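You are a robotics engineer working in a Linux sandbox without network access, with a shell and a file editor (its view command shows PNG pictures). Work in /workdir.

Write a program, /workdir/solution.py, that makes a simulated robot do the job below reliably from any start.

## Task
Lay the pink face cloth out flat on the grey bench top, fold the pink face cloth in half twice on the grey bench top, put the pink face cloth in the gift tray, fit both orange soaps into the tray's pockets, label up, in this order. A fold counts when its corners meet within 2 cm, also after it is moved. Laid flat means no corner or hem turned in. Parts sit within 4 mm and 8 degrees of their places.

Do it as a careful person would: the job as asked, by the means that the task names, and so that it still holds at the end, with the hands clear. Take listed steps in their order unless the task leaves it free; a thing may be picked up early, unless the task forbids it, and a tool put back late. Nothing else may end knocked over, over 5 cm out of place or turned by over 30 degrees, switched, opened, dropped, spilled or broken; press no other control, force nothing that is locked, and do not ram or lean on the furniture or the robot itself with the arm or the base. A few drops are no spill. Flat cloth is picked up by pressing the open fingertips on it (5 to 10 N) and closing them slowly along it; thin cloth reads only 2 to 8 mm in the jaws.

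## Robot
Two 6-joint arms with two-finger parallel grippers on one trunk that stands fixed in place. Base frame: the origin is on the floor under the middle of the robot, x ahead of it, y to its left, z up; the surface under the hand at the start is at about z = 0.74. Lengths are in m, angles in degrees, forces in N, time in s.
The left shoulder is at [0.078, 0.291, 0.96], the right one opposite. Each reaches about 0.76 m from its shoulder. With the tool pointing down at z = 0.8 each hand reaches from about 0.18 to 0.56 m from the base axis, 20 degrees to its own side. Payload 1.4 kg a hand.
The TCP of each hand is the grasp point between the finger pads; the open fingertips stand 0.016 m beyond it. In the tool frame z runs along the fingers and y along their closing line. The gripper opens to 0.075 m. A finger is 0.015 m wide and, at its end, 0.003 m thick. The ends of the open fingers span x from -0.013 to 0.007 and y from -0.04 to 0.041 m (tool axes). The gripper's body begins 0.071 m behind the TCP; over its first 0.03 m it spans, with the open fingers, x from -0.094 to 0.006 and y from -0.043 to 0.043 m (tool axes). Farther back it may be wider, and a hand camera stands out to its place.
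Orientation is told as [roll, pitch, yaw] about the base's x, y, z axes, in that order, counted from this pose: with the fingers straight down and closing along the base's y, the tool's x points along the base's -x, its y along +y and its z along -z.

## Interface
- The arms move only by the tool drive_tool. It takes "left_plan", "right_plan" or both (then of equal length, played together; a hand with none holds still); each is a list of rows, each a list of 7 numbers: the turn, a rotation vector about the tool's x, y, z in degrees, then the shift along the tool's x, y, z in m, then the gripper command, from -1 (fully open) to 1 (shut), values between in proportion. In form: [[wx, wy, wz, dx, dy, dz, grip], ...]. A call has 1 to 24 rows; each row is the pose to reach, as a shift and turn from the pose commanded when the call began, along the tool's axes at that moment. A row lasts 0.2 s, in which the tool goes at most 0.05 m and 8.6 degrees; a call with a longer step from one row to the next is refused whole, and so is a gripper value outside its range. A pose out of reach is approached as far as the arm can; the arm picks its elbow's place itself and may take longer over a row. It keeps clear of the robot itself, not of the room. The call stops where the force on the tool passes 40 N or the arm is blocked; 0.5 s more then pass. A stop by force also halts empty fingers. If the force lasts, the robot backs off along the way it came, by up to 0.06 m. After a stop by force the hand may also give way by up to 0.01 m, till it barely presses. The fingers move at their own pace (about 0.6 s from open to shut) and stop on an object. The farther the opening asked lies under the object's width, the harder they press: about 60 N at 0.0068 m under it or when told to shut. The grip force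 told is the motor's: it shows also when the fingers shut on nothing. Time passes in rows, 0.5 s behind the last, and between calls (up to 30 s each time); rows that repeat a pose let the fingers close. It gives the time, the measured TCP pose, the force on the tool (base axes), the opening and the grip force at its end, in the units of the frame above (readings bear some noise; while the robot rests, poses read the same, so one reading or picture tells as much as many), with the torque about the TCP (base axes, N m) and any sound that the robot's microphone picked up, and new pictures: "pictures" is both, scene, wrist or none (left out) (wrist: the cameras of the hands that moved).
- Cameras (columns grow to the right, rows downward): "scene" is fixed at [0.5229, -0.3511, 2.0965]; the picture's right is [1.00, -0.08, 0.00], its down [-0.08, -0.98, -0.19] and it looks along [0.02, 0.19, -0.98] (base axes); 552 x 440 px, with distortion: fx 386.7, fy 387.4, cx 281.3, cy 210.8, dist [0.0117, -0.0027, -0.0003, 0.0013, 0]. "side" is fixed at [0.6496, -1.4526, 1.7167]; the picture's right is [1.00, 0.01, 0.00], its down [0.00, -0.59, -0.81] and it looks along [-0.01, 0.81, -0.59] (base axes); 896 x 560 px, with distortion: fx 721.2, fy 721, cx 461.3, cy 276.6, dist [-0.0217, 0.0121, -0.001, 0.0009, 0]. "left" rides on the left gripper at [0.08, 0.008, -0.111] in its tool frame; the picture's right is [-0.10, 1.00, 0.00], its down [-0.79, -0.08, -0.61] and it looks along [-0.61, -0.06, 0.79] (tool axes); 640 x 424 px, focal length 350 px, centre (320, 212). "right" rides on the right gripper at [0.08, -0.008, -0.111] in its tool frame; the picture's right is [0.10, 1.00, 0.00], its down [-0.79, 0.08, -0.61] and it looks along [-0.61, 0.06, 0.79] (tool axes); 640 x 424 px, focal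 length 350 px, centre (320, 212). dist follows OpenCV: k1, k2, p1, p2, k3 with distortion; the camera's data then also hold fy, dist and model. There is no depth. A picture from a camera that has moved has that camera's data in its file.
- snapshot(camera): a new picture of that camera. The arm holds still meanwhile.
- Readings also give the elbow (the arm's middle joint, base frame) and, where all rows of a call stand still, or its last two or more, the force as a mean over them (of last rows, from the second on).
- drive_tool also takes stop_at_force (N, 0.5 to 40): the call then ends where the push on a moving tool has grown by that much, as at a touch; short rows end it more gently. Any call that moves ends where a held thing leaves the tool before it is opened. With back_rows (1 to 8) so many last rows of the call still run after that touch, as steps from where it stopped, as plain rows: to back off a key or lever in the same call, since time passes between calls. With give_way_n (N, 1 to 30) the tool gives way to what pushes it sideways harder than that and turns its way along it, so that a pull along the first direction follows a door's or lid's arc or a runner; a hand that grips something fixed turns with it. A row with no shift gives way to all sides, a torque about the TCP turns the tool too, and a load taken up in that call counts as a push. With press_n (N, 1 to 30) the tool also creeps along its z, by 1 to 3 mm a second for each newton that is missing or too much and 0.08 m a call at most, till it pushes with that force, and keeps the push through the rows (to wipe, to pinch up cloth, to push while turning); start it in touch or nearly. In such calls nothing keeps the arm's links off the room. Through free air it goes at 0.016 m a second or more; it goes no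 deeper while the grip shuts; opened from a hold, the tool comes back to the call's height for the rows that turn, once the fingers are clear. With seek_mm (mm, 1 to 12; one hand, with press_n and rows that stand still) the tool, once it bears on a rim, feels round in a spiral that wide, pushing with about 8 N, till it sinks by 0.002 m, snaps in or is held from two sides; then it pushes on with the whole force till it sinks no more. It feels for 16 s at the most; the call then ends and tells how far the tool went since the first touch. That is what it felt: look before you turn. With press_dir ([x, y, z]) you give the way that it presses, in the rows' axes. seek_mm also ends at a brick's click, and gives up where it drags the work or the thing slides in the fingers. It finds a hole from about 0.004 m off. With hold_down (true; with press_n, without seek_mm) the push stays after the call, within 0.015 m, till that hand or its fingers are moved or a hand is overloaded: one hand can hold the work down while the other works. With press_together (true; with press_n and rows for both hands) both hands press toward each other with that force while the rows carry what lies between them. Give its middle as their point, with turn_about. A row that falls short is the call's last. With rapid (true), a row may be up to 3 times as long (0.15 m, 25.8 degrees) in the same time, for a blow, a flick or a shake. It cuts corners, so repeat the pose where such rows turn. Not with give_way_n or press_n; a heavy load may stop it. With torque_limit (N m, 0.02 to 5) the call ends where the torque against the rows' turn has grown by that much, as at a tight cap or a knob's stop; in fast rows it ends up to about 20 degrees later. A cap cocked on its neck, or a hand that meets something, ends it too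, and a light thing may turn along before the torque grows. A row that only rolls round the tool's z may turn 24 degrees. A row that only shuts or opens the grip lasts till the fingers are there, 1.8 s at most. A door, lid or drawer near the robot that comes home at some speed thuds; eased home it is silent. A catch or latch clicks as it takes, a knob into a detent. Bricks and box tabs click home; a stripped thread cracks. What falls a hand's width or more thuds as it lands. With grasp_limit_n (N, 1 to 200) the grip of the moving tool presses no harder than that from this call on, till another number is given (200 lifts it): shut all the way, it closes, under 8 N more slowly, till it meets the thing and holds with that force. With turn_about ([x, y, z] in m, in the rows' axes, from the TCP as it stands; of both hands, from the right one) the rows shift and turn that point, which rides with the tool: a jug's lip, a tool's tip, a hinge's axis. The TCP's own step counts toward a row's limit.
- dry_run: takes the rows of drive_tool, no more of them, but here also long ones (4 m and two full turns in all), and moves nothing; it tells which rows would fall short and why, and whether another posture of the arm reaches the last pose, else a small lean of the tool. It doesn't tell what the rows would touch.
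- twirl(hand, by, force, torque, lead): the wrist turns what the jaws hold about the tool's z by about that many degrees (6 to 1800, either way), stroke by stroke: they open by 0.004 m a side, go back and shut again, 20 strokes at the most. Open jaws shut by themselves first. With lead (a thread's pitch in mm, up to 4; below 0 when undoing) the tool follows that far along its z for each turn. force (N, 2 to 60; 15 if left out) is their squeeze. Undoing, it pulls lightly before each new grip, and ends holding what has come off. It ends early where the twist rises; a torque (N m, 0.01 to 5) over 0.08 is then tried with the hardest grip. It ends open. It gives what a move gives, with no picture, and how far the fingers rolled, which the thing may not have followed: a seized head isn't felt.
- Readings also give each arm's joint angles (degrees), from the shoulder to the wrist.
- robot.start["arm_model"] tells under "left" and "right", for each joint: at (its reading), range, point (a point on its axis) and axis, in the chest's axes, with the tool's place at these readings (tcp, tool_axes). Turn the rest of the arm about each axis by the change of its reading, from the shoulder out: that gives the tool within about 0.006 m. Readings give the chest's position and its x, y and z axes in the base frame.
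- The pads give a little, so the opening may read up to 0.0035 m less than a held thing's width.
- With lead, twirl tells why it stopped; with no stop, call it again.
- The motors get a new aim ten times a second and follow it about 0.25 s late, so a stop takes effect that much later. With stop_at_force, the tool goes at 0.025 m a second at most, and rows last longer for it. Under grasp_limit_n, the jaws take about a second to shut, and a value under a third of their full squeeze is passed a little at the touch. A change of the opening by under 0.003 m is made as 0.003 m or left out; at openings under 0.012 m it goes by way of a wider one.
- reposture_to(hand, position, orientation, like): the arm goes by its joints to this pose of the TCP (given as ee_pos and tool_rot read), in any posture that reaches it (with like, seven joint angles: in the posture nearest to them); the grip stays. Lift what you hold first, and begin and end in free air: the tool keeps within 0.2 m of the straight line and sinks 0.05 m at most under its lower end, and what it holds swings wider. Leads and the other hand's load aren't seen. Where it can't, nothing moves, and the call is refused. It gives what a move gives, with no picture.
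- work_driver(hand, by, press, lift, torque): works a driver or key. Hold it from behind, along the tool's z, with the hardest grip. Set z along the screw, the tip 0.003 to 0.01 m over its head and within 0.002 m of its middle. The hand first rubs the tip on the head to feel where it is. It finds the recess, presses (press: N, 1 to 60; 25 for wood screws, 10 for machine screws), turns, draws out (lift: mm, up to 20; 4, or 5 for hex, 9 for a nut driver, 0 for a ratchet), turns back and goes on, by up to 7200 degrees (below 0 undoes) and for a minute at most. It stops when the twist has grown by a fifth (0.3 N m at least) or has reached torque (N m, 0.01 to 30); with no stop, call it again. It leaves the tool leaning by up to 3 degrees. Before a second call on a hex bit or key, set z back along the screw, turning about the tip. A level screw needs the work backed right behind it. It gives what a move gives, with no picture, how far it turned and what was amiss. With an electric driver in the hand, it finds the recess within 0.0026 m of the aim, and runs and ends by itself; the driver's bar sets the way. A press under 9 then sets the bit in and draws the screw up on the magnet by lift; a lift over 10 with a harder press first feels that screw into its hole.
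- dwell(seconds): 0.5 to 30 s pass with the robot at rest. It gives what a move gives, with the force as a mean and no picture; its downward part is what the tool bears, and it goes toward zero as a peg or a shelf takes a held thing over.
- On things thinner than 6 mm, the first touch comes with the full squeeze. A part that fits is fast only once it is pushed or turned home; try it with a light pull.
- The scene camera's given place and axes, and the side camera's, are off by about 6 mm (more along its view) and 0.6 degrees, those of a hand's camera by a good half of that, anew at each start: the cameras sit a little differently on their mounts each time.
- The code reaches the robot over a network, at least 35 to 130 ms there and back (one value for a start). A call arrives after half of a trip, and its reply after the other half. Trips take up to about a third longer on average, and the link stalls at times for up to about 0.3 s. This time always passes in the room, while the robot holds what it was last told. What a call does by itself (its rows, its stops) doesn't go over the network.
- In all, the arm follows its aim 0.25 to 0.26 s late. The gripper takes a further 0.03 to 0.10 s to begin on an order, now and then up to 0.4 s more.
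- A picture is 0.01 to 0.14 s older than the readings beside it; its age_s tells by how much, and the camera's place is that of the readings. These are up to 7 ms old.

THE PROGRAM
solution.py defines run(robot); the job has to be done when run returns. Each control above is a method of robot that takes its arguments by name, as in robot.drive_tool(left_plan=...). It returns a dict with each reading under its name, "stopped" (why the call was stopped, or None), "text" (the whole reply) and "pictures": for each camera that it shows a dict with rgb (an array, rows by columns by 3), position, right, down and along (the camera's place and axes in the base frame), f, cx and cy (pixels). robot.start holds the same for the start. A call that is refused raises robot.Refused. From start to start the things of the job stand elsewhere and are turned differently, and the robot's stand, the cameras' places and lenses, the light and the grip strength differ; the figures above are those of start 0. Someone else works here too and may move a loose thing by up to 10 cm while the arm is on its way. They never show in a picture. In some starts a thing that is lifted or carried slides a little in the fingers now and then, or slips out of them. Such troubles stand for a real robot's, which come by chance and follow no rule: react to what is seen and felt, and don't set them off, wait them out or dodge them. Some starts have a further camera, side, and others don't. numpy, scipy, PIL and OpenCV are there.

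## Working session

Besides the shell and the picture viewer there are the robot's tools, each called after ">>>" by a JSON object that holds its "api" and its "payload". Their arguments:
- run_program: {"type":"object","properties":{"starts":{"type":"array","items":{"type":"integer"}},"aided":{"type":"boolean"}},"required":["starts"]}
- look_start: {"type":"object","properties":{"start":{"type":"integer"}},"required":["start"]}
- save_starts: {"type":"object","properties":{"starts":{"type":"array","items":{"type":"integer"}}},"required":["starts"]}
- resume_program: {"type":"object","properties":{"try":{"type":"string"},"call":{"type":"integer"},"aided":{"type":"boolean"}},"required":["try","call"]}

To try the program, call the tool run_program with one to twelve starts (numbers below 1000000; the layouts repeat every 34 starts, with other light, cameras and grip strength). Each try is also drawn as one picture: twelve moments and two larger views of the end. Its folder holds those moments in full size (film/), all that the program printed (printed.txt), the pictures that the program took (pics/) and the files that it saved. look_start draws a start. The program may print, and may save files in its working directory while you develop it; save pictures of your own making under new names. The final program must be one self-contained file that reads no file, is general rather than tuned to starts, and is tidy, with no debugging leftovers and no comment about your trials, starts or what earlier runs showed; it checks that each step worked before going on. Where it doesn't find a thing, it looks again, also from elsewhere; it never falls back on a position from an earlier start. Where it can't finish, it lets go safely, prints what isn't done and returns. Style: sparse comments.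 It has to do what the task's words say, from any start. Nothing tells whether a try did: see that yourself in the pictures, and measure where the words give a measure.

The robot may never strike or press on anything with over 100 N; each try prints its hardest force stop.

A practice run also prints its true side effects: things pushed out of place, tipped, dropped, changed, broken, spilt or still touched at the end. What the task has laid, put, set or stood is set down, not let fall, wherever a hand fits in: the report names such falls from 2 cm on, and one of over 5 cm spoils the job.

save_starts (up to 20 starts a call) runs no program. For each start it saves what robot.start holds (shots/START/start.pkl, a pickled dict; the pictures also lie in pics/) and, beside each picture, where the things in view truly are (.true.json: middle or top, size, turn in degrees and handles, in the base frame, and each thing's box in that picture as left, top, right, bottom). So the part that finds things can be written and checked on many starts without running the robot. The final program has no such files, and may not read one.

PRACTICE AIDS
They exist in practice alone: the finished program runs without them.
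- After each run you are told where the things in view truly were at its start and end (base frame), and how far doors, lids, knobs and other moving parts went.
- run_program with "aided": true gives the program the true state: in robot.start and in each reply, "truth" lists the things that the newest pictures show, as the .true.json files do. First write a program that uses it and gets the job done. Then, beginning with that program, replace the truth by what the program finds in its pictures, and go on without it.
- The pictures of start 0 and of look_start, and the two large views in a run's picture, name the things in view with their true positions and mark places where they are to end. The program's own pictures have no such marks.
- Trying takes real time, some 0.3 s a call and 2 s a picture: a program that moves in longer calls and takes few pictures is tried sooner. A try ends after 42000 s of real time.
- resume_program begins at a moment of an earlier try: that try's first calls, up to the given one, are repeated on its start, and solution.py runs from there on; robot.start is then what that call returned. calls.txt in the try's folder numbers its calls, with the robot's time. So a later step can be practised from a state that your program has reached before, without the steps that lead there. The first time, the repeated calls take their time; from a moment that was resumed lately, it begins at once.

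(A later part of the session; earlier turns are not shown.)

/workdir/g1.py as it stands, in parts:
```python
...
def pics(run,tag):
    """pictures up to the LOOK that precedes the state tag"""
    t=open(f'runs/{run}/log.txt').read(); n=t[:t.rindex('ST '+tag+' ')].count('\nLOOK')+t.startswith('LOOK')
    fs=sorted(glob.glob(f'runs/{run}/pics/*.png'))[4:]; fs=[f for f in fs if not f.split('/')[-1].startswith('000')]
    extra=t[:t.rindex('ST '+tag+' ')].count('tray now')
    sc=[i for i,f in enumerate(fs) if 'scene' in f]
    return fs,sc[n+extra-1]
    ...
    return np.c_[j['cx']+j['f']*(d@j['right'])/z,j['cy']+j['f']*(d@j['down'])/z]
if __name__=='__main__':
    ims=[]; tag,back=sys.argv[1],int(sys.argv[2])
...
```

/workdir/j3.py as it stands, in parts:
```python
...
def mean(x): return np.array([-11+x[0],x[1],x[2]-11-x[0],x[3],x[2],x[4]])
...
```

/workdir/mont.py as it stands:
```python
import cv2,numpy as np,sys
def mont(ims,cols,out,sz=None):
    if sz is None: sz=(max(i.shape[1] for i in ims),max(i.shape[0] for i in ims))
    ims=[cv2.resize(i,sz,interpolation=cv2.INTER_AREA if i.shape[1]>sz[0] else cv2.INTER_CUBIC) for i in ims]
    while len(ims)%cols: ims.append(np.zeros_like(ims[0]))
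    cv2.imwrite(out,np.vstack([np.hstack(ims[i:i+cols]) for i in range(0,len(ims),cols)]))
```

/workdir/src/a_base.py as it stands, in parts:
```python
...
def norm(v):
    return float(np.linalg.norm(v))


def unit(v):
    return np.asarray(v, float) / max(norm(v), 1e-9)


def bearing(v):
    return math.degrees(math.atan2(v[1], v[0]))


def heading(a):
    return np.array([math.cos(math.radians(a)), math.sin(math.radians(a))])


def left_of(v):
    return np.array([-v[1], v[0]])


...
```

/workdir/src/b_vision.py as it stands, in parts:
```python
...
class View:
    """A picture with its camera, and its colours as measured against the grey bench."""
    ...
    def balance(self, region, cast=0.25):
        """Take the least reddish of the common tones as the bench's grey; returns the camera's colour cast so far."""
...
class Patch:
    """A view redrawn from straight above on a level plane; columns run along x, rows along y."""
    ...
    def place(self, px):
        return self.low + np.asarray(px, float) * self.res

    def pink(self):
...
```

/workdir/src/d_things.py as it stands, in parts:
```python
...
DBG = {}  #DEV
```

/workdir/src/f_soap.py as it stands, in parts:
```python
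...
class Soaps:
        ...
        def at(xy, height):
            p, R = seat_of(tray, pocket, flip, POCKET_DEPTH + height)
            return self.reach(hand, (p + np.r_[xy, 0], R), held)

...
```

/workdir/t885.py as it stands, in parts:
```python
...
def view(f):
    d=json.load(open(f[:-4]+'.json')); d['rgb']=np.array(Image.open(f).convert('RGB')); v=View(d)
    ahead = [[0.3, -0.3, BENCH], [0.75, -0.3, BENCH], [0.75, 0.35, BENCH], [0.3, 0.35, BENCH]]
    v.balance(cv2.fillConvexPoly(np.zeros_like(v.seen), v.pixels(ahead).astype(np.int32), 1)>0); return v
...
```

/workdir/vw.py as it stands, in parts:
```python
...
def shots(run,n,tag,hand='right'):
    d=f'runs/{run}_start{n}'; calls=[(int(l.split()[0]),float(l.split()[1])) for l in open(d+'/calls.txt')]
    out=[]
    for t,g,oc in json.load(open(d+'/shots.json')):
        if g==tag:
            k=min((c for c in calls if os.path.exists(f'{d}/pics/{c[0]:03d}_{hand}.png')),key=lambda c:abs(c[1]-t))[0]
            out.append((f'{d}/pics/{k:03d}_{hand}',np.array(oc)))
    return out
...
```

View /workdir/v/m0.png

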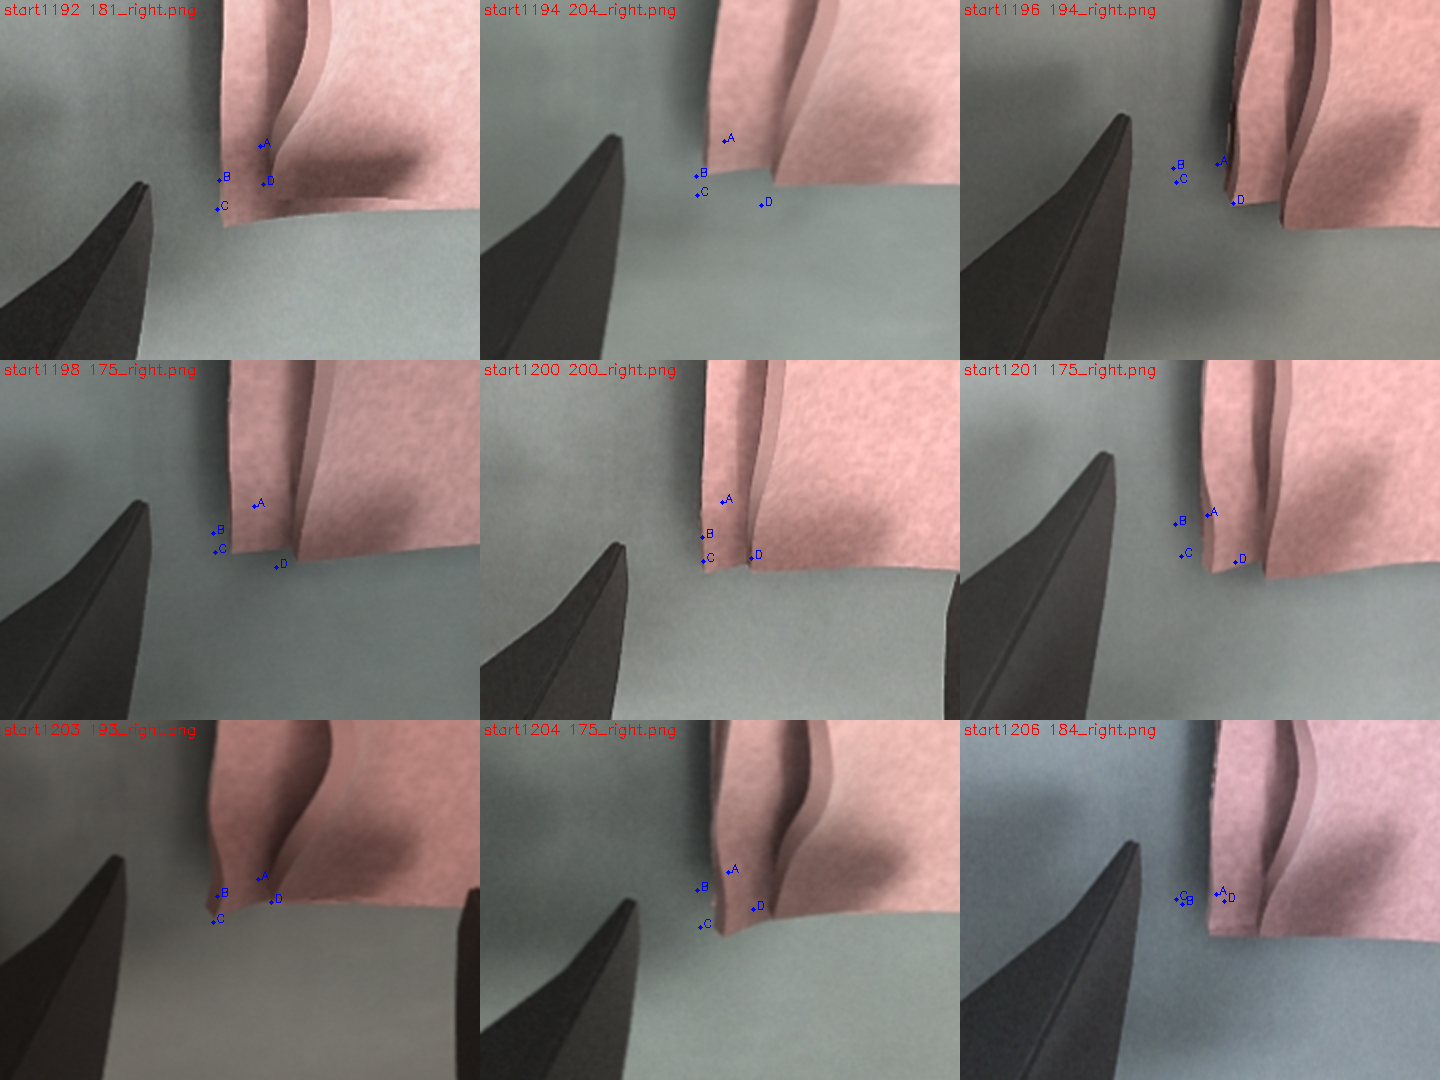

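```bash
cd /workdir; cat > g2.py <<'E'
import sys,json,glob,cv2,numpy as np,pickle
from g1 import pics
exec(open('src/a_base.py').read()); exec(open('src/b_vision.py').read()); DBG={}
def load(f):
    j=json.load(open(f[:-3]+'json')); j['rgb']=cv2.imread(f)[...,::-1]; return View(j)
def data(runs):
    out=[]
    for r in runs:
        for d in sorted(glob.glob(f'runs/{r}_start*')):
            run=d.split('/')[1]
            try:
                S=[s for s in json.load(open(d+'/shots.json')) if s[1]=='stow'][-1]; fs,i=pics(run,'stow')
            except Exception as e: continue
            f=fs[i-1]
            if 'right' not in f: continue
            P=np.array(S[2]); 
            if max(np.linalg.norm(a-b) for a in P[:,:2] for b in P[:,:2])>0.045: continue
            cast=0.25
            for g in [x for x in fs[:i] if 'right' in x][::3]:
                v=load(g); cast=v.balance(v.seen,cast)
            v=load(f); v.balance(v.seen,cast); out.append((run,f,P,v.grey))
    return out
if __name__=='__main__':
    D=data(sys.argv[1:]); pickle.dump(D,open('v/gate.pkl','wb')); print(len(D))
E
python3 g2.py 080 081 082 083 084 085 086 087 088 089
cat > g3.py <<'E'
from g2 import *
from mont import mont
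np.set_printoptions(suppress=True,precision=1,linewidth=170)
def corner_gap(view, xy, u, z):
    patch = Patch(view, xy - 0.06, xy + 0.06, 0.0004, z)
    mask = cv2.morphologyEx(patch.pink(), cv2.MORPH_CLOSE, np.ones((5, 5), np.uint8))
    contours = cv2.findContours(mask, cv2.RETR_EXTERNAL, cv2.CHAIN_APPROX_NONE)[0]
    axes = np.array([u, left_of(u)])
    ring = max(contours, key=cv2.contourArea)[:, 0]
    points = (patch.place(ring) - xy) @ axes.T
    outer = points[np.argmin(points @ [1, 0.6])]
    hull = cv2.convexHull(ring, returnPoints=False)
    best=None
    for a, b, k, depth in cv2.convexityDefects(ring, np.sort(hull, 0))[:, 0]:
        ends = sorted((points[a], points[b]), key=lambda p: p[0])
        if norm(points[k] - outer) < 0.035 and points[k][0]>outer[0]+0.004 and (best is None or depth>best[0]):
            best=depth,ends,points[k]
    DBG['dbg']=patch,points,outer,best,axes
    return best,outer
if __name__=='__main__':
    ims=[]; rows=[]
    for run,f,P,grey in pickle.load(open('v/gate.pkl','rb')):
        v=load(f); v.grey=grey; u=unit(v.axes[0][:2]); u=heading(bearing(u)+0); xy=P[:,:2].mean(0)
        best,outer=corner_gap(v,xy,u,0.768); patch,points,_,_,axes=DBG['dbg']
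        M=cv2.getRotationMatrix2D((150,150),bearing(u),1); im=np.clip(patch.rgb[...,::-1],0,255).astype(np.uint8).copy()
        px=lambda p:tuple(int(x) for x in (p@axes+xy-patch.low)/patch.res)
        for p in points[::2]: im[px(p)[::-1]]=(0,255,0)
        cv2.circle(im,px(outer),3,(255,0,0))
        if best: cv2.circle(im,px(best[1][1]),3,(0,0,255)); cv2.circle(im,px(best[2]),2,(0,0,0))
        im=cv2.warpAffine(im,M,(300,300))[50:250,50:250].copy(); T=(P[:,:2]-P[3,:2])@axes.T*1000
        cv2.putText(im,run[:3]+run[9:],(2,10),0,0.35,(255,255,255)); cv2.putText(im,f'B{T[1].round()} C{T[2].round()}',(2,195),0,0.35,(255,255,255)); ims.append(im)
    a=int(sys.argv[1]); mont(ims[a:a+48],8,'v/m0.png')
E
python3 g3.py 48
```

```text
105
```

View /workdir/v/m0.png

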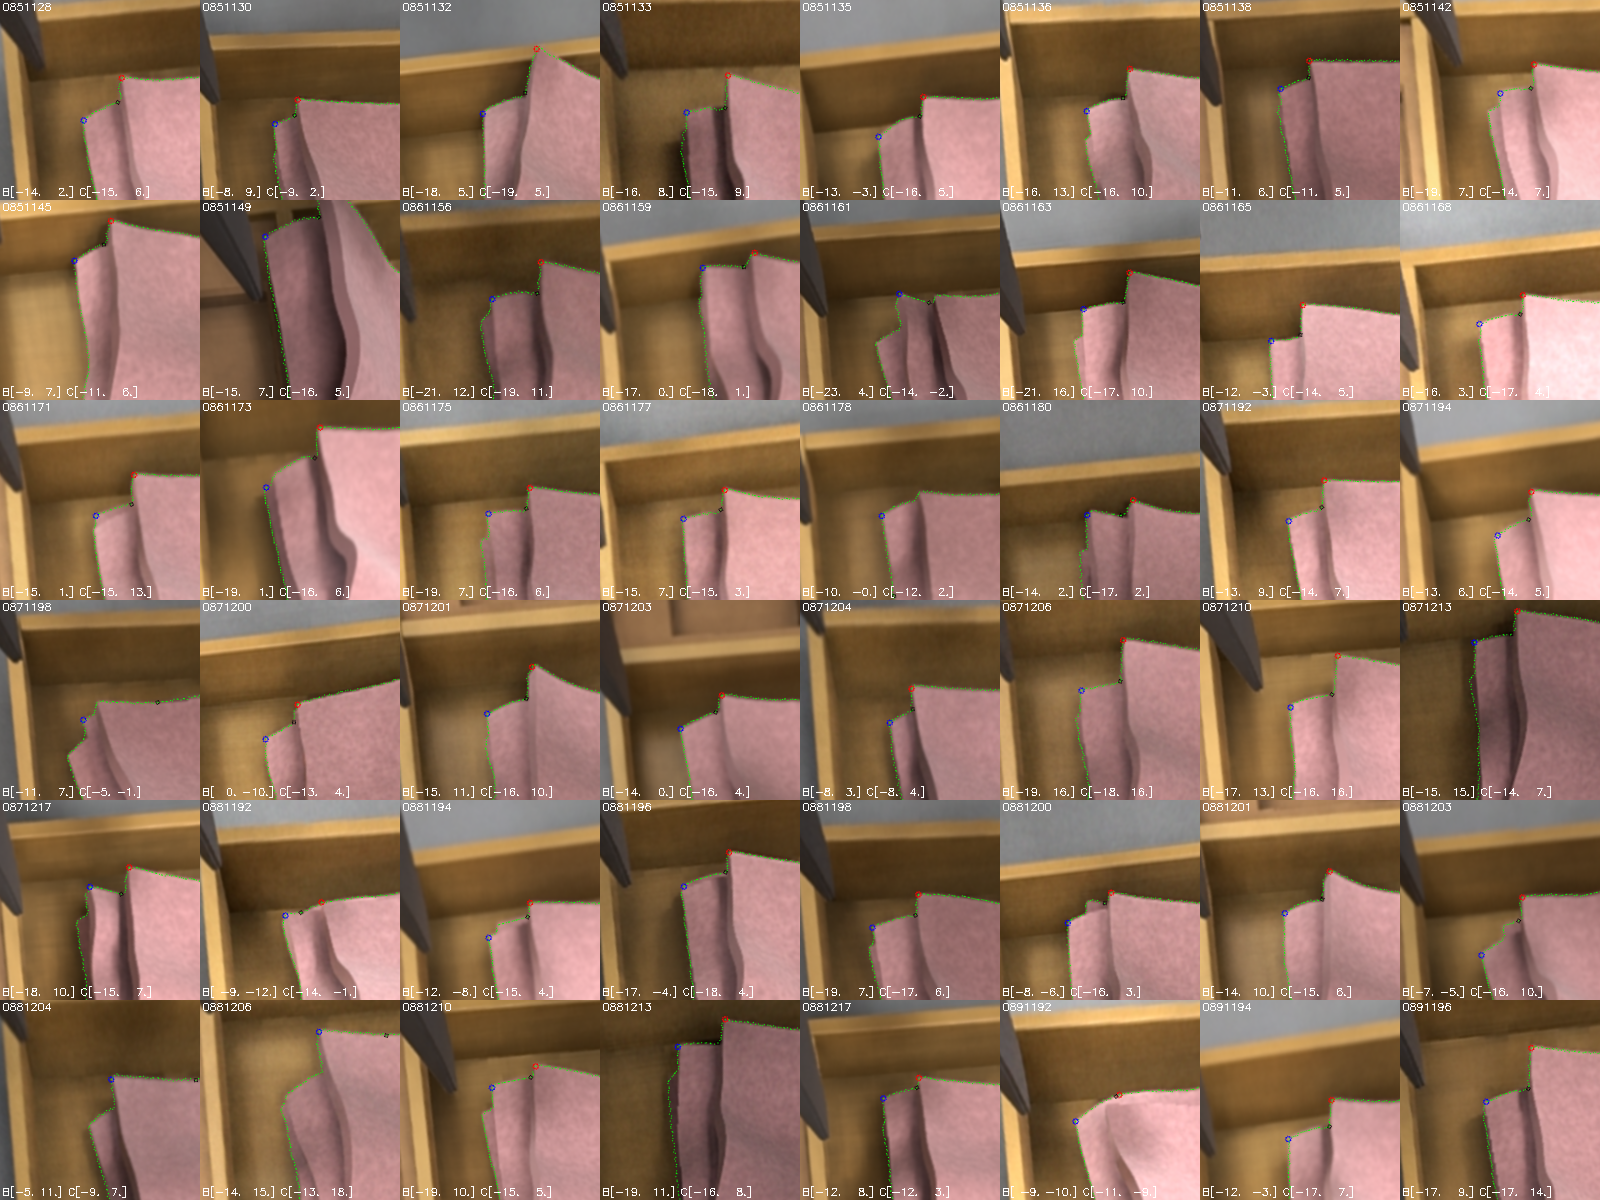

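```bash
cd /workdir; cat > g4.py <<'E'
from g2 import *
import re
np.set_printoptions(suppress=True,precision=2,linewidth=170)
def feats(view, xy, u, z):
    patch = Patch(view, xy - 0.06, xy + 0.06, 0.0005, z)
    mask = cv2.morphologyEx(patch.pink(), cv2.MORPH_CLOSE, np.ones((5, 5), np.uint8))
    contours = cv2.findContours(mask, cv2.RETR_EXTERNAL, cv2.CHAIN_APPROX_NONE)[0]
    axes = np.array([u, left_of(u)])
    P = (patch.place(max(contours, key=cv2.contourArea)[:, 0]) - xy) @ axes.T
    D = P[np.argmin(P @ [0.4, 1])]
    Q = P - D
    near = Q[(Q[:,1] < 0.035)]
    amin = near[:,0].min()
    low = near[near[:,0] <= 0.6*amin]
    C = low[np.argmin(low @ [1, 1])]
    eye = (view.at[:2]-xy)@axes.T - D; h=view.at[2]-z
    return np.r_[amin, C, eye/h]*[1000,1000,1000,1,1],h
rows=[]
for run,f,P,grey in pickle.load(open('v/gate.pkl','rb')):
    v=load(f); v.grey=grey; u=unit(v.axes[0][:2]); xy=P[:,:2].mean(0)
    t=open(f'runs/{run}/log.txt').read().split('STOW')[-1]
    if 'ST down' not in t: continue
    lift=float(re.findall(r'level right (\S+) (\S+)',t)[-1][1])/1000; lev=float(re.findall(r'gauge r.*level=(\S+)',t)[-1])/1000
    F,h=feats(v,xy,u,0.768+lift+lev-0.0095)
    T=(P[:,:2]-P[3,:2])@np.array([u,left_of(u)]).T*1000
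    g=max(np.linalg.norm(a-b) for a in T for b in T)
    rows.append((run,F,T,g,(P[3,2]-P[2,2])*1000,h,lift,lev))
pickle.dump(rows,open('v/gate2.pkl','wb'))
F=np.array([r[1] for r in rows]); T=np.array([r[2] for r in rows]); G=np.array([r[3] for r in rows]); dz=np.array([r[4] for r in rows])
print(F.mean(0),F.std(0),'dz',dz.mean(),dz.std(),'h',np.mean([r[5] for r in rows]),'lev',np.mean([r[7] for r in rows]))
al=np.minimum(T[:,1,0],T[:,2,0])
def rob(n,x,y):
    d=x-y; m=np.median(d); print(n,'bias',round(m,1),'mad-sd',round(1.48*np.median(abs(d-m)),1),'sd',d.std().round(1),'corr',np.corrcoef(x,y)[0,1].round(2))
rob('amin',F[:,0],al); rob('amin+par',F[:,0]-9*F[:,3],al); rob('Ca',F[:,1]-9*F[:,3],T[:,2,0]); rob('Cx',F[:,2]-9*F[:,4],T[:,2,1]); rob('Cx true dz',F[:,2]-dz*F[:,4],T[:,2,1])
for k in (7,9,11):
  for b in (0,2,4):
    est=np.hypot(F[:,0]-k*F[:,3],np.maximum(F[:,2]-k*F[:,4]+b,0)); o=np.argsort(est)
    print(k,b,np.corrcoef(est,G)[0,1].round(2),[(round(est[o[int(q*len(o))]],1),round((G[o[:int(q*len(o))]]>20.2).mean(),2)) for q in (.5,.6,.7,.8,.9)],(G>20.2).mean().round(2))
est=np.hypot(F[:,0]-9*F[:,3],F[:,2]-9*F[:,4])
for i in np.argsort(-abs(est-G))[:14]: print(rows[i][0],F[i].round(1),'est',est[i].round(1),'g',G[i].round(1),T[i].round().tolist(),dz[i].round())
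E
python3 g4.py
```

```text
[-14.52 -13.07  13.76  -0.08   0.93] [5.33 4.99 5.39 0.07 0.16] dz 9.228571428571437 3.777772442306493 h 0.1506628571428571 lev 0.011117142857142855
amin bias -1.4 mad-sd 1.4 sd 4.5 corr 0.6
amin+par bias -0.6 mad-sd 1.4 sd 4.5 corr 0.58
Ca bias -0.0 mad-sd 1.3 sd 4.2 corr 0.59
Cx bias -0.8 mad-sd 3.0 sd 5.6 corr 0.53
Cx true dz bias -1.0 mad-sd 2.2 sd 5.3 corr 0.61
7 0 0.27 [(np.float64(17.4), np.float64(0.15)), (np.float64(18.5), np.float64(0.17)), (np.float64(19.2), np.float64(0.19)), (np.float64(20.9), np.float64(0.2)), (np.float64(22.6), np.float64(0.24))] 0.29
7 2 0.25 [(np.float64(18.4), np.float64(0.13)), (np.float64(19.5), np.float64(0.17)), (np.float64(20.0), np.float64(0.19)), (np.float64(22.0), np.float64(0.21)), (np.float64(23.8), np.float64(0.24))] 0.29
7 4 0.24 [(np.float64(19.6), np.float64(0.13)), (np.float64(20.4), np.float64(0.19)), (np.float64(21.3), np.float64(0.19)), (np.float64(22.6), np.float64(0.21)), (np.float64(25.2), np.float64(0.24))] 0.29
9 0 0.28 [(np.float64(16.8), np.float64(0.17)), (np.float64(17.5), np.float64(0.16)), (np.float64(18.3), np.float64(0.19)), (np.float64(20.2), np.float64(0.19)), (np.float64(21.6), np.float64(0.24))] 0.29
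9 2 0.26 [(np.float64(17.4), np.float64(0.15)), (np.float64(18.5), np.float64(0.16)), (np.float64(19.0), np.float64(0.19)), (np.float64(20.5), np.float64(0.21)), (np.float64(22.8), np.float64(0.24))] 0.29
9 4 0.25 [(np.float64(18.4), np.float64(0.13)), (np.float64(19.3), np.float64(0.17)), (np.float64(19.9), np.float64(0.19)), (np.float64(21.9), np.float64(0.21)), (np.float64(23.8), np.float64(0.24))] 0.29
11 0 0.29 [(np.float64(16.0), np.float64(0.17)), (np.float64(16.9), np.float64(0.17)), (np.float64(17.7), np.float64(0.18)), (np.float64(19.3), np.float64(0.18)), (np.float64(20.7), np.float64(0.23))] 0.29
11 2 0.28 [(np.float64(16.6), np.float64(0.17)), (np.float64(17.3), np.float64(0.16)), (np.float64(18.2), np.float64(0.19)), (np.float64(20.1), np.float64(0.19)), (np.float64(21.6), np.float64(0.24))] 0.29
11 4 0.26 [(np.float64(17.3), np.float64(0.15)), (np.float64(18.4), np.float64(0.16)), (np.float64(18.8), np.float64(0.19)), (np.float64(20.6), np.float64(0.21)), (np.float64(22.8), np.float64(0.24))] 0.29
081_start937 [-13.4 -12.9   5.9  -0.1   0.9] est 12.9 g 36.4 [[35.0, -11.0], [5.0, -6.0], [1.0, -5.0], [0.0, 0.0]] 17.0
082_start1022 [-3.5 -3.3 10.2  0.   1.1] est 3.6 g 24.0 [[16.0, -15.0], [-1.0, -2.0], [-3.0, -0.0], [0.0, 0.0]] 10.0
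084_start1090 [-13.5 -13.1  18.4  -0.    1. ] est 16.2 g 35.6 [[17.0, -8.0], [-10.0, 1.0], [-13.0, 10.0], [0.0, 0.0]] 7.0
081_start921 [-2.7 -1.6  3.9 -0.1  0.9] est 4.2 g 23.1 [[1.0, 9.0], [-18.0, -0.0], [-17.0, -5.0], [0.0, 0.0]] 12.0
084_start1108 [-7.7 -7.4  9.9  0.   0.9] est 7.9 g 24.2 [[-20.0, 14.0], [-22.0, 5.0], [-16.0, 3.0], [0.0, 0.0]] 2.0
082_start1033 [-1.8 -1.3  2.9 -0.   1. ] est 6.2 g 20.8 [[14.0, -6.0], [2.0, -4.0], [-2.0, -19.0], [0.0, 0.0]] 9.0
086_start1159 [-3.3 -2.1  3.6 -0.1  0.8] est 4.4 g 17.7 [[-8.0, 4.0], [-17.0, 0.0], [-18.0, 1.0], [0.0, 0.0]] 3.0
088_start1200 [-8.5 -8.2  8.1 -0.   1. ] est 8.2 g 20.0 [[4.0, 6.0], [-8.0, -6.0], [-16.0, 3.0], [0.0, 0.0]] 8.0
081_start939 [-22.1 -18.6   9.   -0.1   0.7] est 21.0 g 31.8 [[-14.0, 29.0], [-21.0, 18.0], [-17.0, 5.0], [0.0, 0.0]] 8.0
085_start1149 [-23.3 -22.4  23.8   0.    1.1] est 27.1 g 17.2 [[-4.0, 8.0], [-15.0, 7.0], [-16.0, 5.0], [0.0, 0.0]] 16.0
080_start886 [-6.2 -3.9  9.6  0.   1.1] est 6.3 g 15.8 [[9.0, 9.0], [-5.0, 6.0], [-3.0, -1.0], [0.0, 0.0]] 10.0
086_start1165 [-14.5 -14.   15.3  -0.    1.1] est 15.3 g 24.4 [[10.0, 3.0], [-12.0, -3.0], [-14.0, 5.0], [0.0, 0.0]] 9.0
086_start1180 [-5.1 -5.  17.  -0.1  0.7] est 11.9 g 21.0 [[-19.0, 9.0], [-14.0, 2.0], [-17.0, 2.0], [0.0, 0.0]] 4.0
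089_start1203 [-11.3 -10.8   6.6  -0.    1. ] est 11.6 g 20.0 [[-8.0, -8.0], [-15.0, -13.0], [-19.0, -1.0], [0.0, 0.0]] 8.0
```

```bash
cd /workdir; for f in runs/0[5-8]*_start*/log.txt; do n=$(grep -c "^FOLD1" $f); s=$(grep -c "^SHAKE" $f); if [ $n -ge 2 ] || [ $s -ge 1 ]; then echo "$(echo $f | cut -d/ -f2) $(grep -E '^(FOLD1|FOLD2|STOW|SHAKE|PULL|LAY|SLIDE|LOOK|END)' $f | sed -E 's/^LOOK t=[0-9]+\/[0-9]+ area=([0-9.]+).*/\1/; s/^FOLD1.*/F1/; s/^FOLD2.*/F2/; s/^(STOW|SHAKE|PULL|LAY|SLIDE).*/\1/; s/^END ([0-9]+).*/END\1/; s/PULL/P/; s/^0\././' | tr '\n' ' ' | cut -c1-330)"; fi; done | tail -32
```

```text
050_start128 .36 P .48 P .77 P .80 LAY .80 LAY .80 LAY .80 P .70 LAY .75 LAY 1.01 F1 .51 F2 .27 STOW .24 SHAKE .32 P .32 P .32 P .32 END470 
050_start207 .38 P .63 LAY .63 LAY .63 P .68 LAY .58 P .58 P .71 P .73 LAY .73 LAY 1.00 F1 .52 F2 .26 STOW .22 SHAKE .26 P .26 END467 
054_start108 .40 P .80 LAY 1.00 F1 .52 F2 .28 STOW .23 SHAKE .23 P .26 P .31 P .29 P .35 P .35 P .36 P .46 END476 
054_start122 .51 P .77 LAY 1.03 F1 .51 F2 .27 STOW .23 SHAKE .28 P .32 P .33 P .32 P .33 P .34 P .34 P .33 SHAKE .45 END466 
054_start137 .40 P .41 P .77 P .54 P .47 P .46 P .46 P .63 LAY .70 SHAKE .35 P .43 P .51 P .50 P .57 LAY 1.00 F1 .50 F2 .25 END481 
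058_start222 .26 P .70 P .70 P .87 LAY .97 SHAKE .43 P .45 P .38 P .41 P .43 P .43 P .44 SHAKE .41 SHAKE .44 P .56 P .58 END422 
080_start885 .42 P .81 LAY .81 LAY .81 P .59 LAY .59 LAY .77 LAY .78 SHAKE .41 P .41 P .40 P .41 P .44 P .41 P .45 P .47 P .53 P .49 P .50 END434 
085_start1124 .43 P .62 P .83 LAY .86 LAY .87 P .87 P .82 P .88 LAY .95 LAY 1.13 P .79 LAY 1.14 F1 .60 LAY .64 LAY .62 LAY .62 LAY .64 LAY .63 LAY 1.12 LAY 1.13 F1 .61 P .62 LAY .66 LAY 1.14 LAY 1.13 LAY 1.14 F1 .60 LAY .60 LAY .85 LAY 1.14 LAY 1.12 P 1.12 LAY 1.13 LAY 1.13 LAY 1.13 LAY 1.12 F1 .60 LAY .61 P .59 LAY 1.11 F1 .60 END1549 
085_start1149 .43 P .79 LAY 1.00 F1 .51 F2 .26 STOW .25 SHAKE .28 P .28 P .29 P .29 P .29 P .28 P .29 SHAKE .43 P .44 P .43 P .50 P .51 P .54 P .56 P .56 P .55 P .56 P .56 P .56 SHAKE .34 P .34 P .40 P .37 P .40 P .39 P .43 P .45 P .46 P .45 P .46 P .38 P .36 P .38 SHAKE .39 P .42 P .44 P .44 P .47 P .48 P .49 END1338 
087_start1196 .38 P .78 LAY .32 P .44 P .46 P .46 P .47 P .47 SHAKE .48 P .48 P .47 P .48 P .47 P .48 P .47 SHAKE .39 P .49 P .51 P .50 P .51 P .49 P .49 P .49 SHAKE .39 P .40 P .44 P .48 P .49 P .48 P .48 P .50 P .49 P .49 SHAKE .37 END909 
```

```bash
cd /workdir && ls && wc -l solution.py src/*.py && cmp solution.py v/final_089.py; ls runs 2>/dev/null | tail -3
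```

```text
__pycache__
al.py
an.py
an2.py
an3.py
an4.py
an5.py
an6.py
an7.py
an8.py
an9.py
bt.py
cd.py
cr.py
cs.py
cy.py
cy2.py
cy3.py
cy4.py
e1.py
e2.py
e3.py
e4.py
e5.py
e6.py
ed.py
ex.py
ex2.py
f1.py
f1v.py
f2.py
f3.py
fake.py
fm.py
g1.py
g2.py
g3.py
g4.py
gap.py
geo.py
h2.py
hp.py
hq.py
hv.py
j1.py
j2.py
j3.py
j4.py
j5.py
j6.py
j7.py
jv.py
k1.py
keys.py
kin.py
l18.py
ld.py
lib0.py
lib1.py
log.txt
lp.py
lq.py
lv.py
lv2.py
mc.py
mk.sh
mk43.py
mm.py
mont.py
mw.py
ov.py
pics
pk.py
ps.py
pv.py
q.py
q2.py
r1.py
r10.py
r11.py
r12.py
r13.py
r14.py
r15.py
r16.py
r17.py
r18.py
r19.py
r2.py
r20.py
r21.py
r22.py
r23.py
r24.py
r25.py
r26.py
r27.py
r28.py
r29.py
r3.py
r30.py
r31.py
r4.py
r5.py
r6.py
r7.py
r8.py
r9.py
runs
rv.sh
seg.sh
shots
shots.json
sm.sh
sm2.sh
so.py
so2.py
solution.py
sp1.py
src
st.sh
start0
strip.py
sv.py
t1.py
t10.py
t11.py
t12.py
t2.py
t3.py
t4.py
t5.py
t6.py
t7.py
t8.py
t885.py
t9.py
t_scene.py
t_tips.py
tl.py
tr.sh
u1.py
u2.py
u3.py
u4.py
u5.py
u6.py
u7.py
u8.py
u9.py
v
vv.py
vw.py
vw2.py
w1.py
w2.py
w3.py
w4.py
w5.py
wv.py
  1956 solution.py
   204 src/a_base.py
   270 src/b_vision.py
   256 src/c_rig.py
   230 src/d_things.py
   770 src/e_cloth.py
   289 src/f_soap.py
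    18 src/g_run.py
    21 src/x10.py
     6 src/x11.py
    38 src/x12.py
    30 src/x13.py
    16 src/x14.py
    34 src/x15.py
    30 src/x16.py
     7 src/x17.py
    14 src/x18.py
    35 src/x19.py
    50 src/x20.py
    33 src/x21.py
    39 src/x22.py
    55 src/x23.py
    22 src/x24.py
    54 src/x25.py
    67 src/x26.py
    56 src/x27.py
    20 src/x28.py
    20 src/x29.py
   105 src/x30.py
     7 src/x31.py
    10 src/x32.py
     8 src/x33.py
    63 src/x34.py
    46 src/x35.py
    15 src/x36.py
     6 src/x37.py
    14 src/x38.py
    32 src/x39.py
    49 src/x40.py
    39 src/x41.py
    63 src/x42.py
    46 src/x43.py
     3 src/x43d.py
    25 src/x44.py
    19 src/x45.py
    11 src/x46.py
    28 src/x47.py
    20 src/x48.py
    15 src/x50.py
    10 src/x51.py
    14 src/x52.py
    13 src/x53.py
    17 src/x54.py
    21 src/x9.py
   114 src/z_dev.py
  5453 total
089_start1210
089_start1213
089_start1217
```

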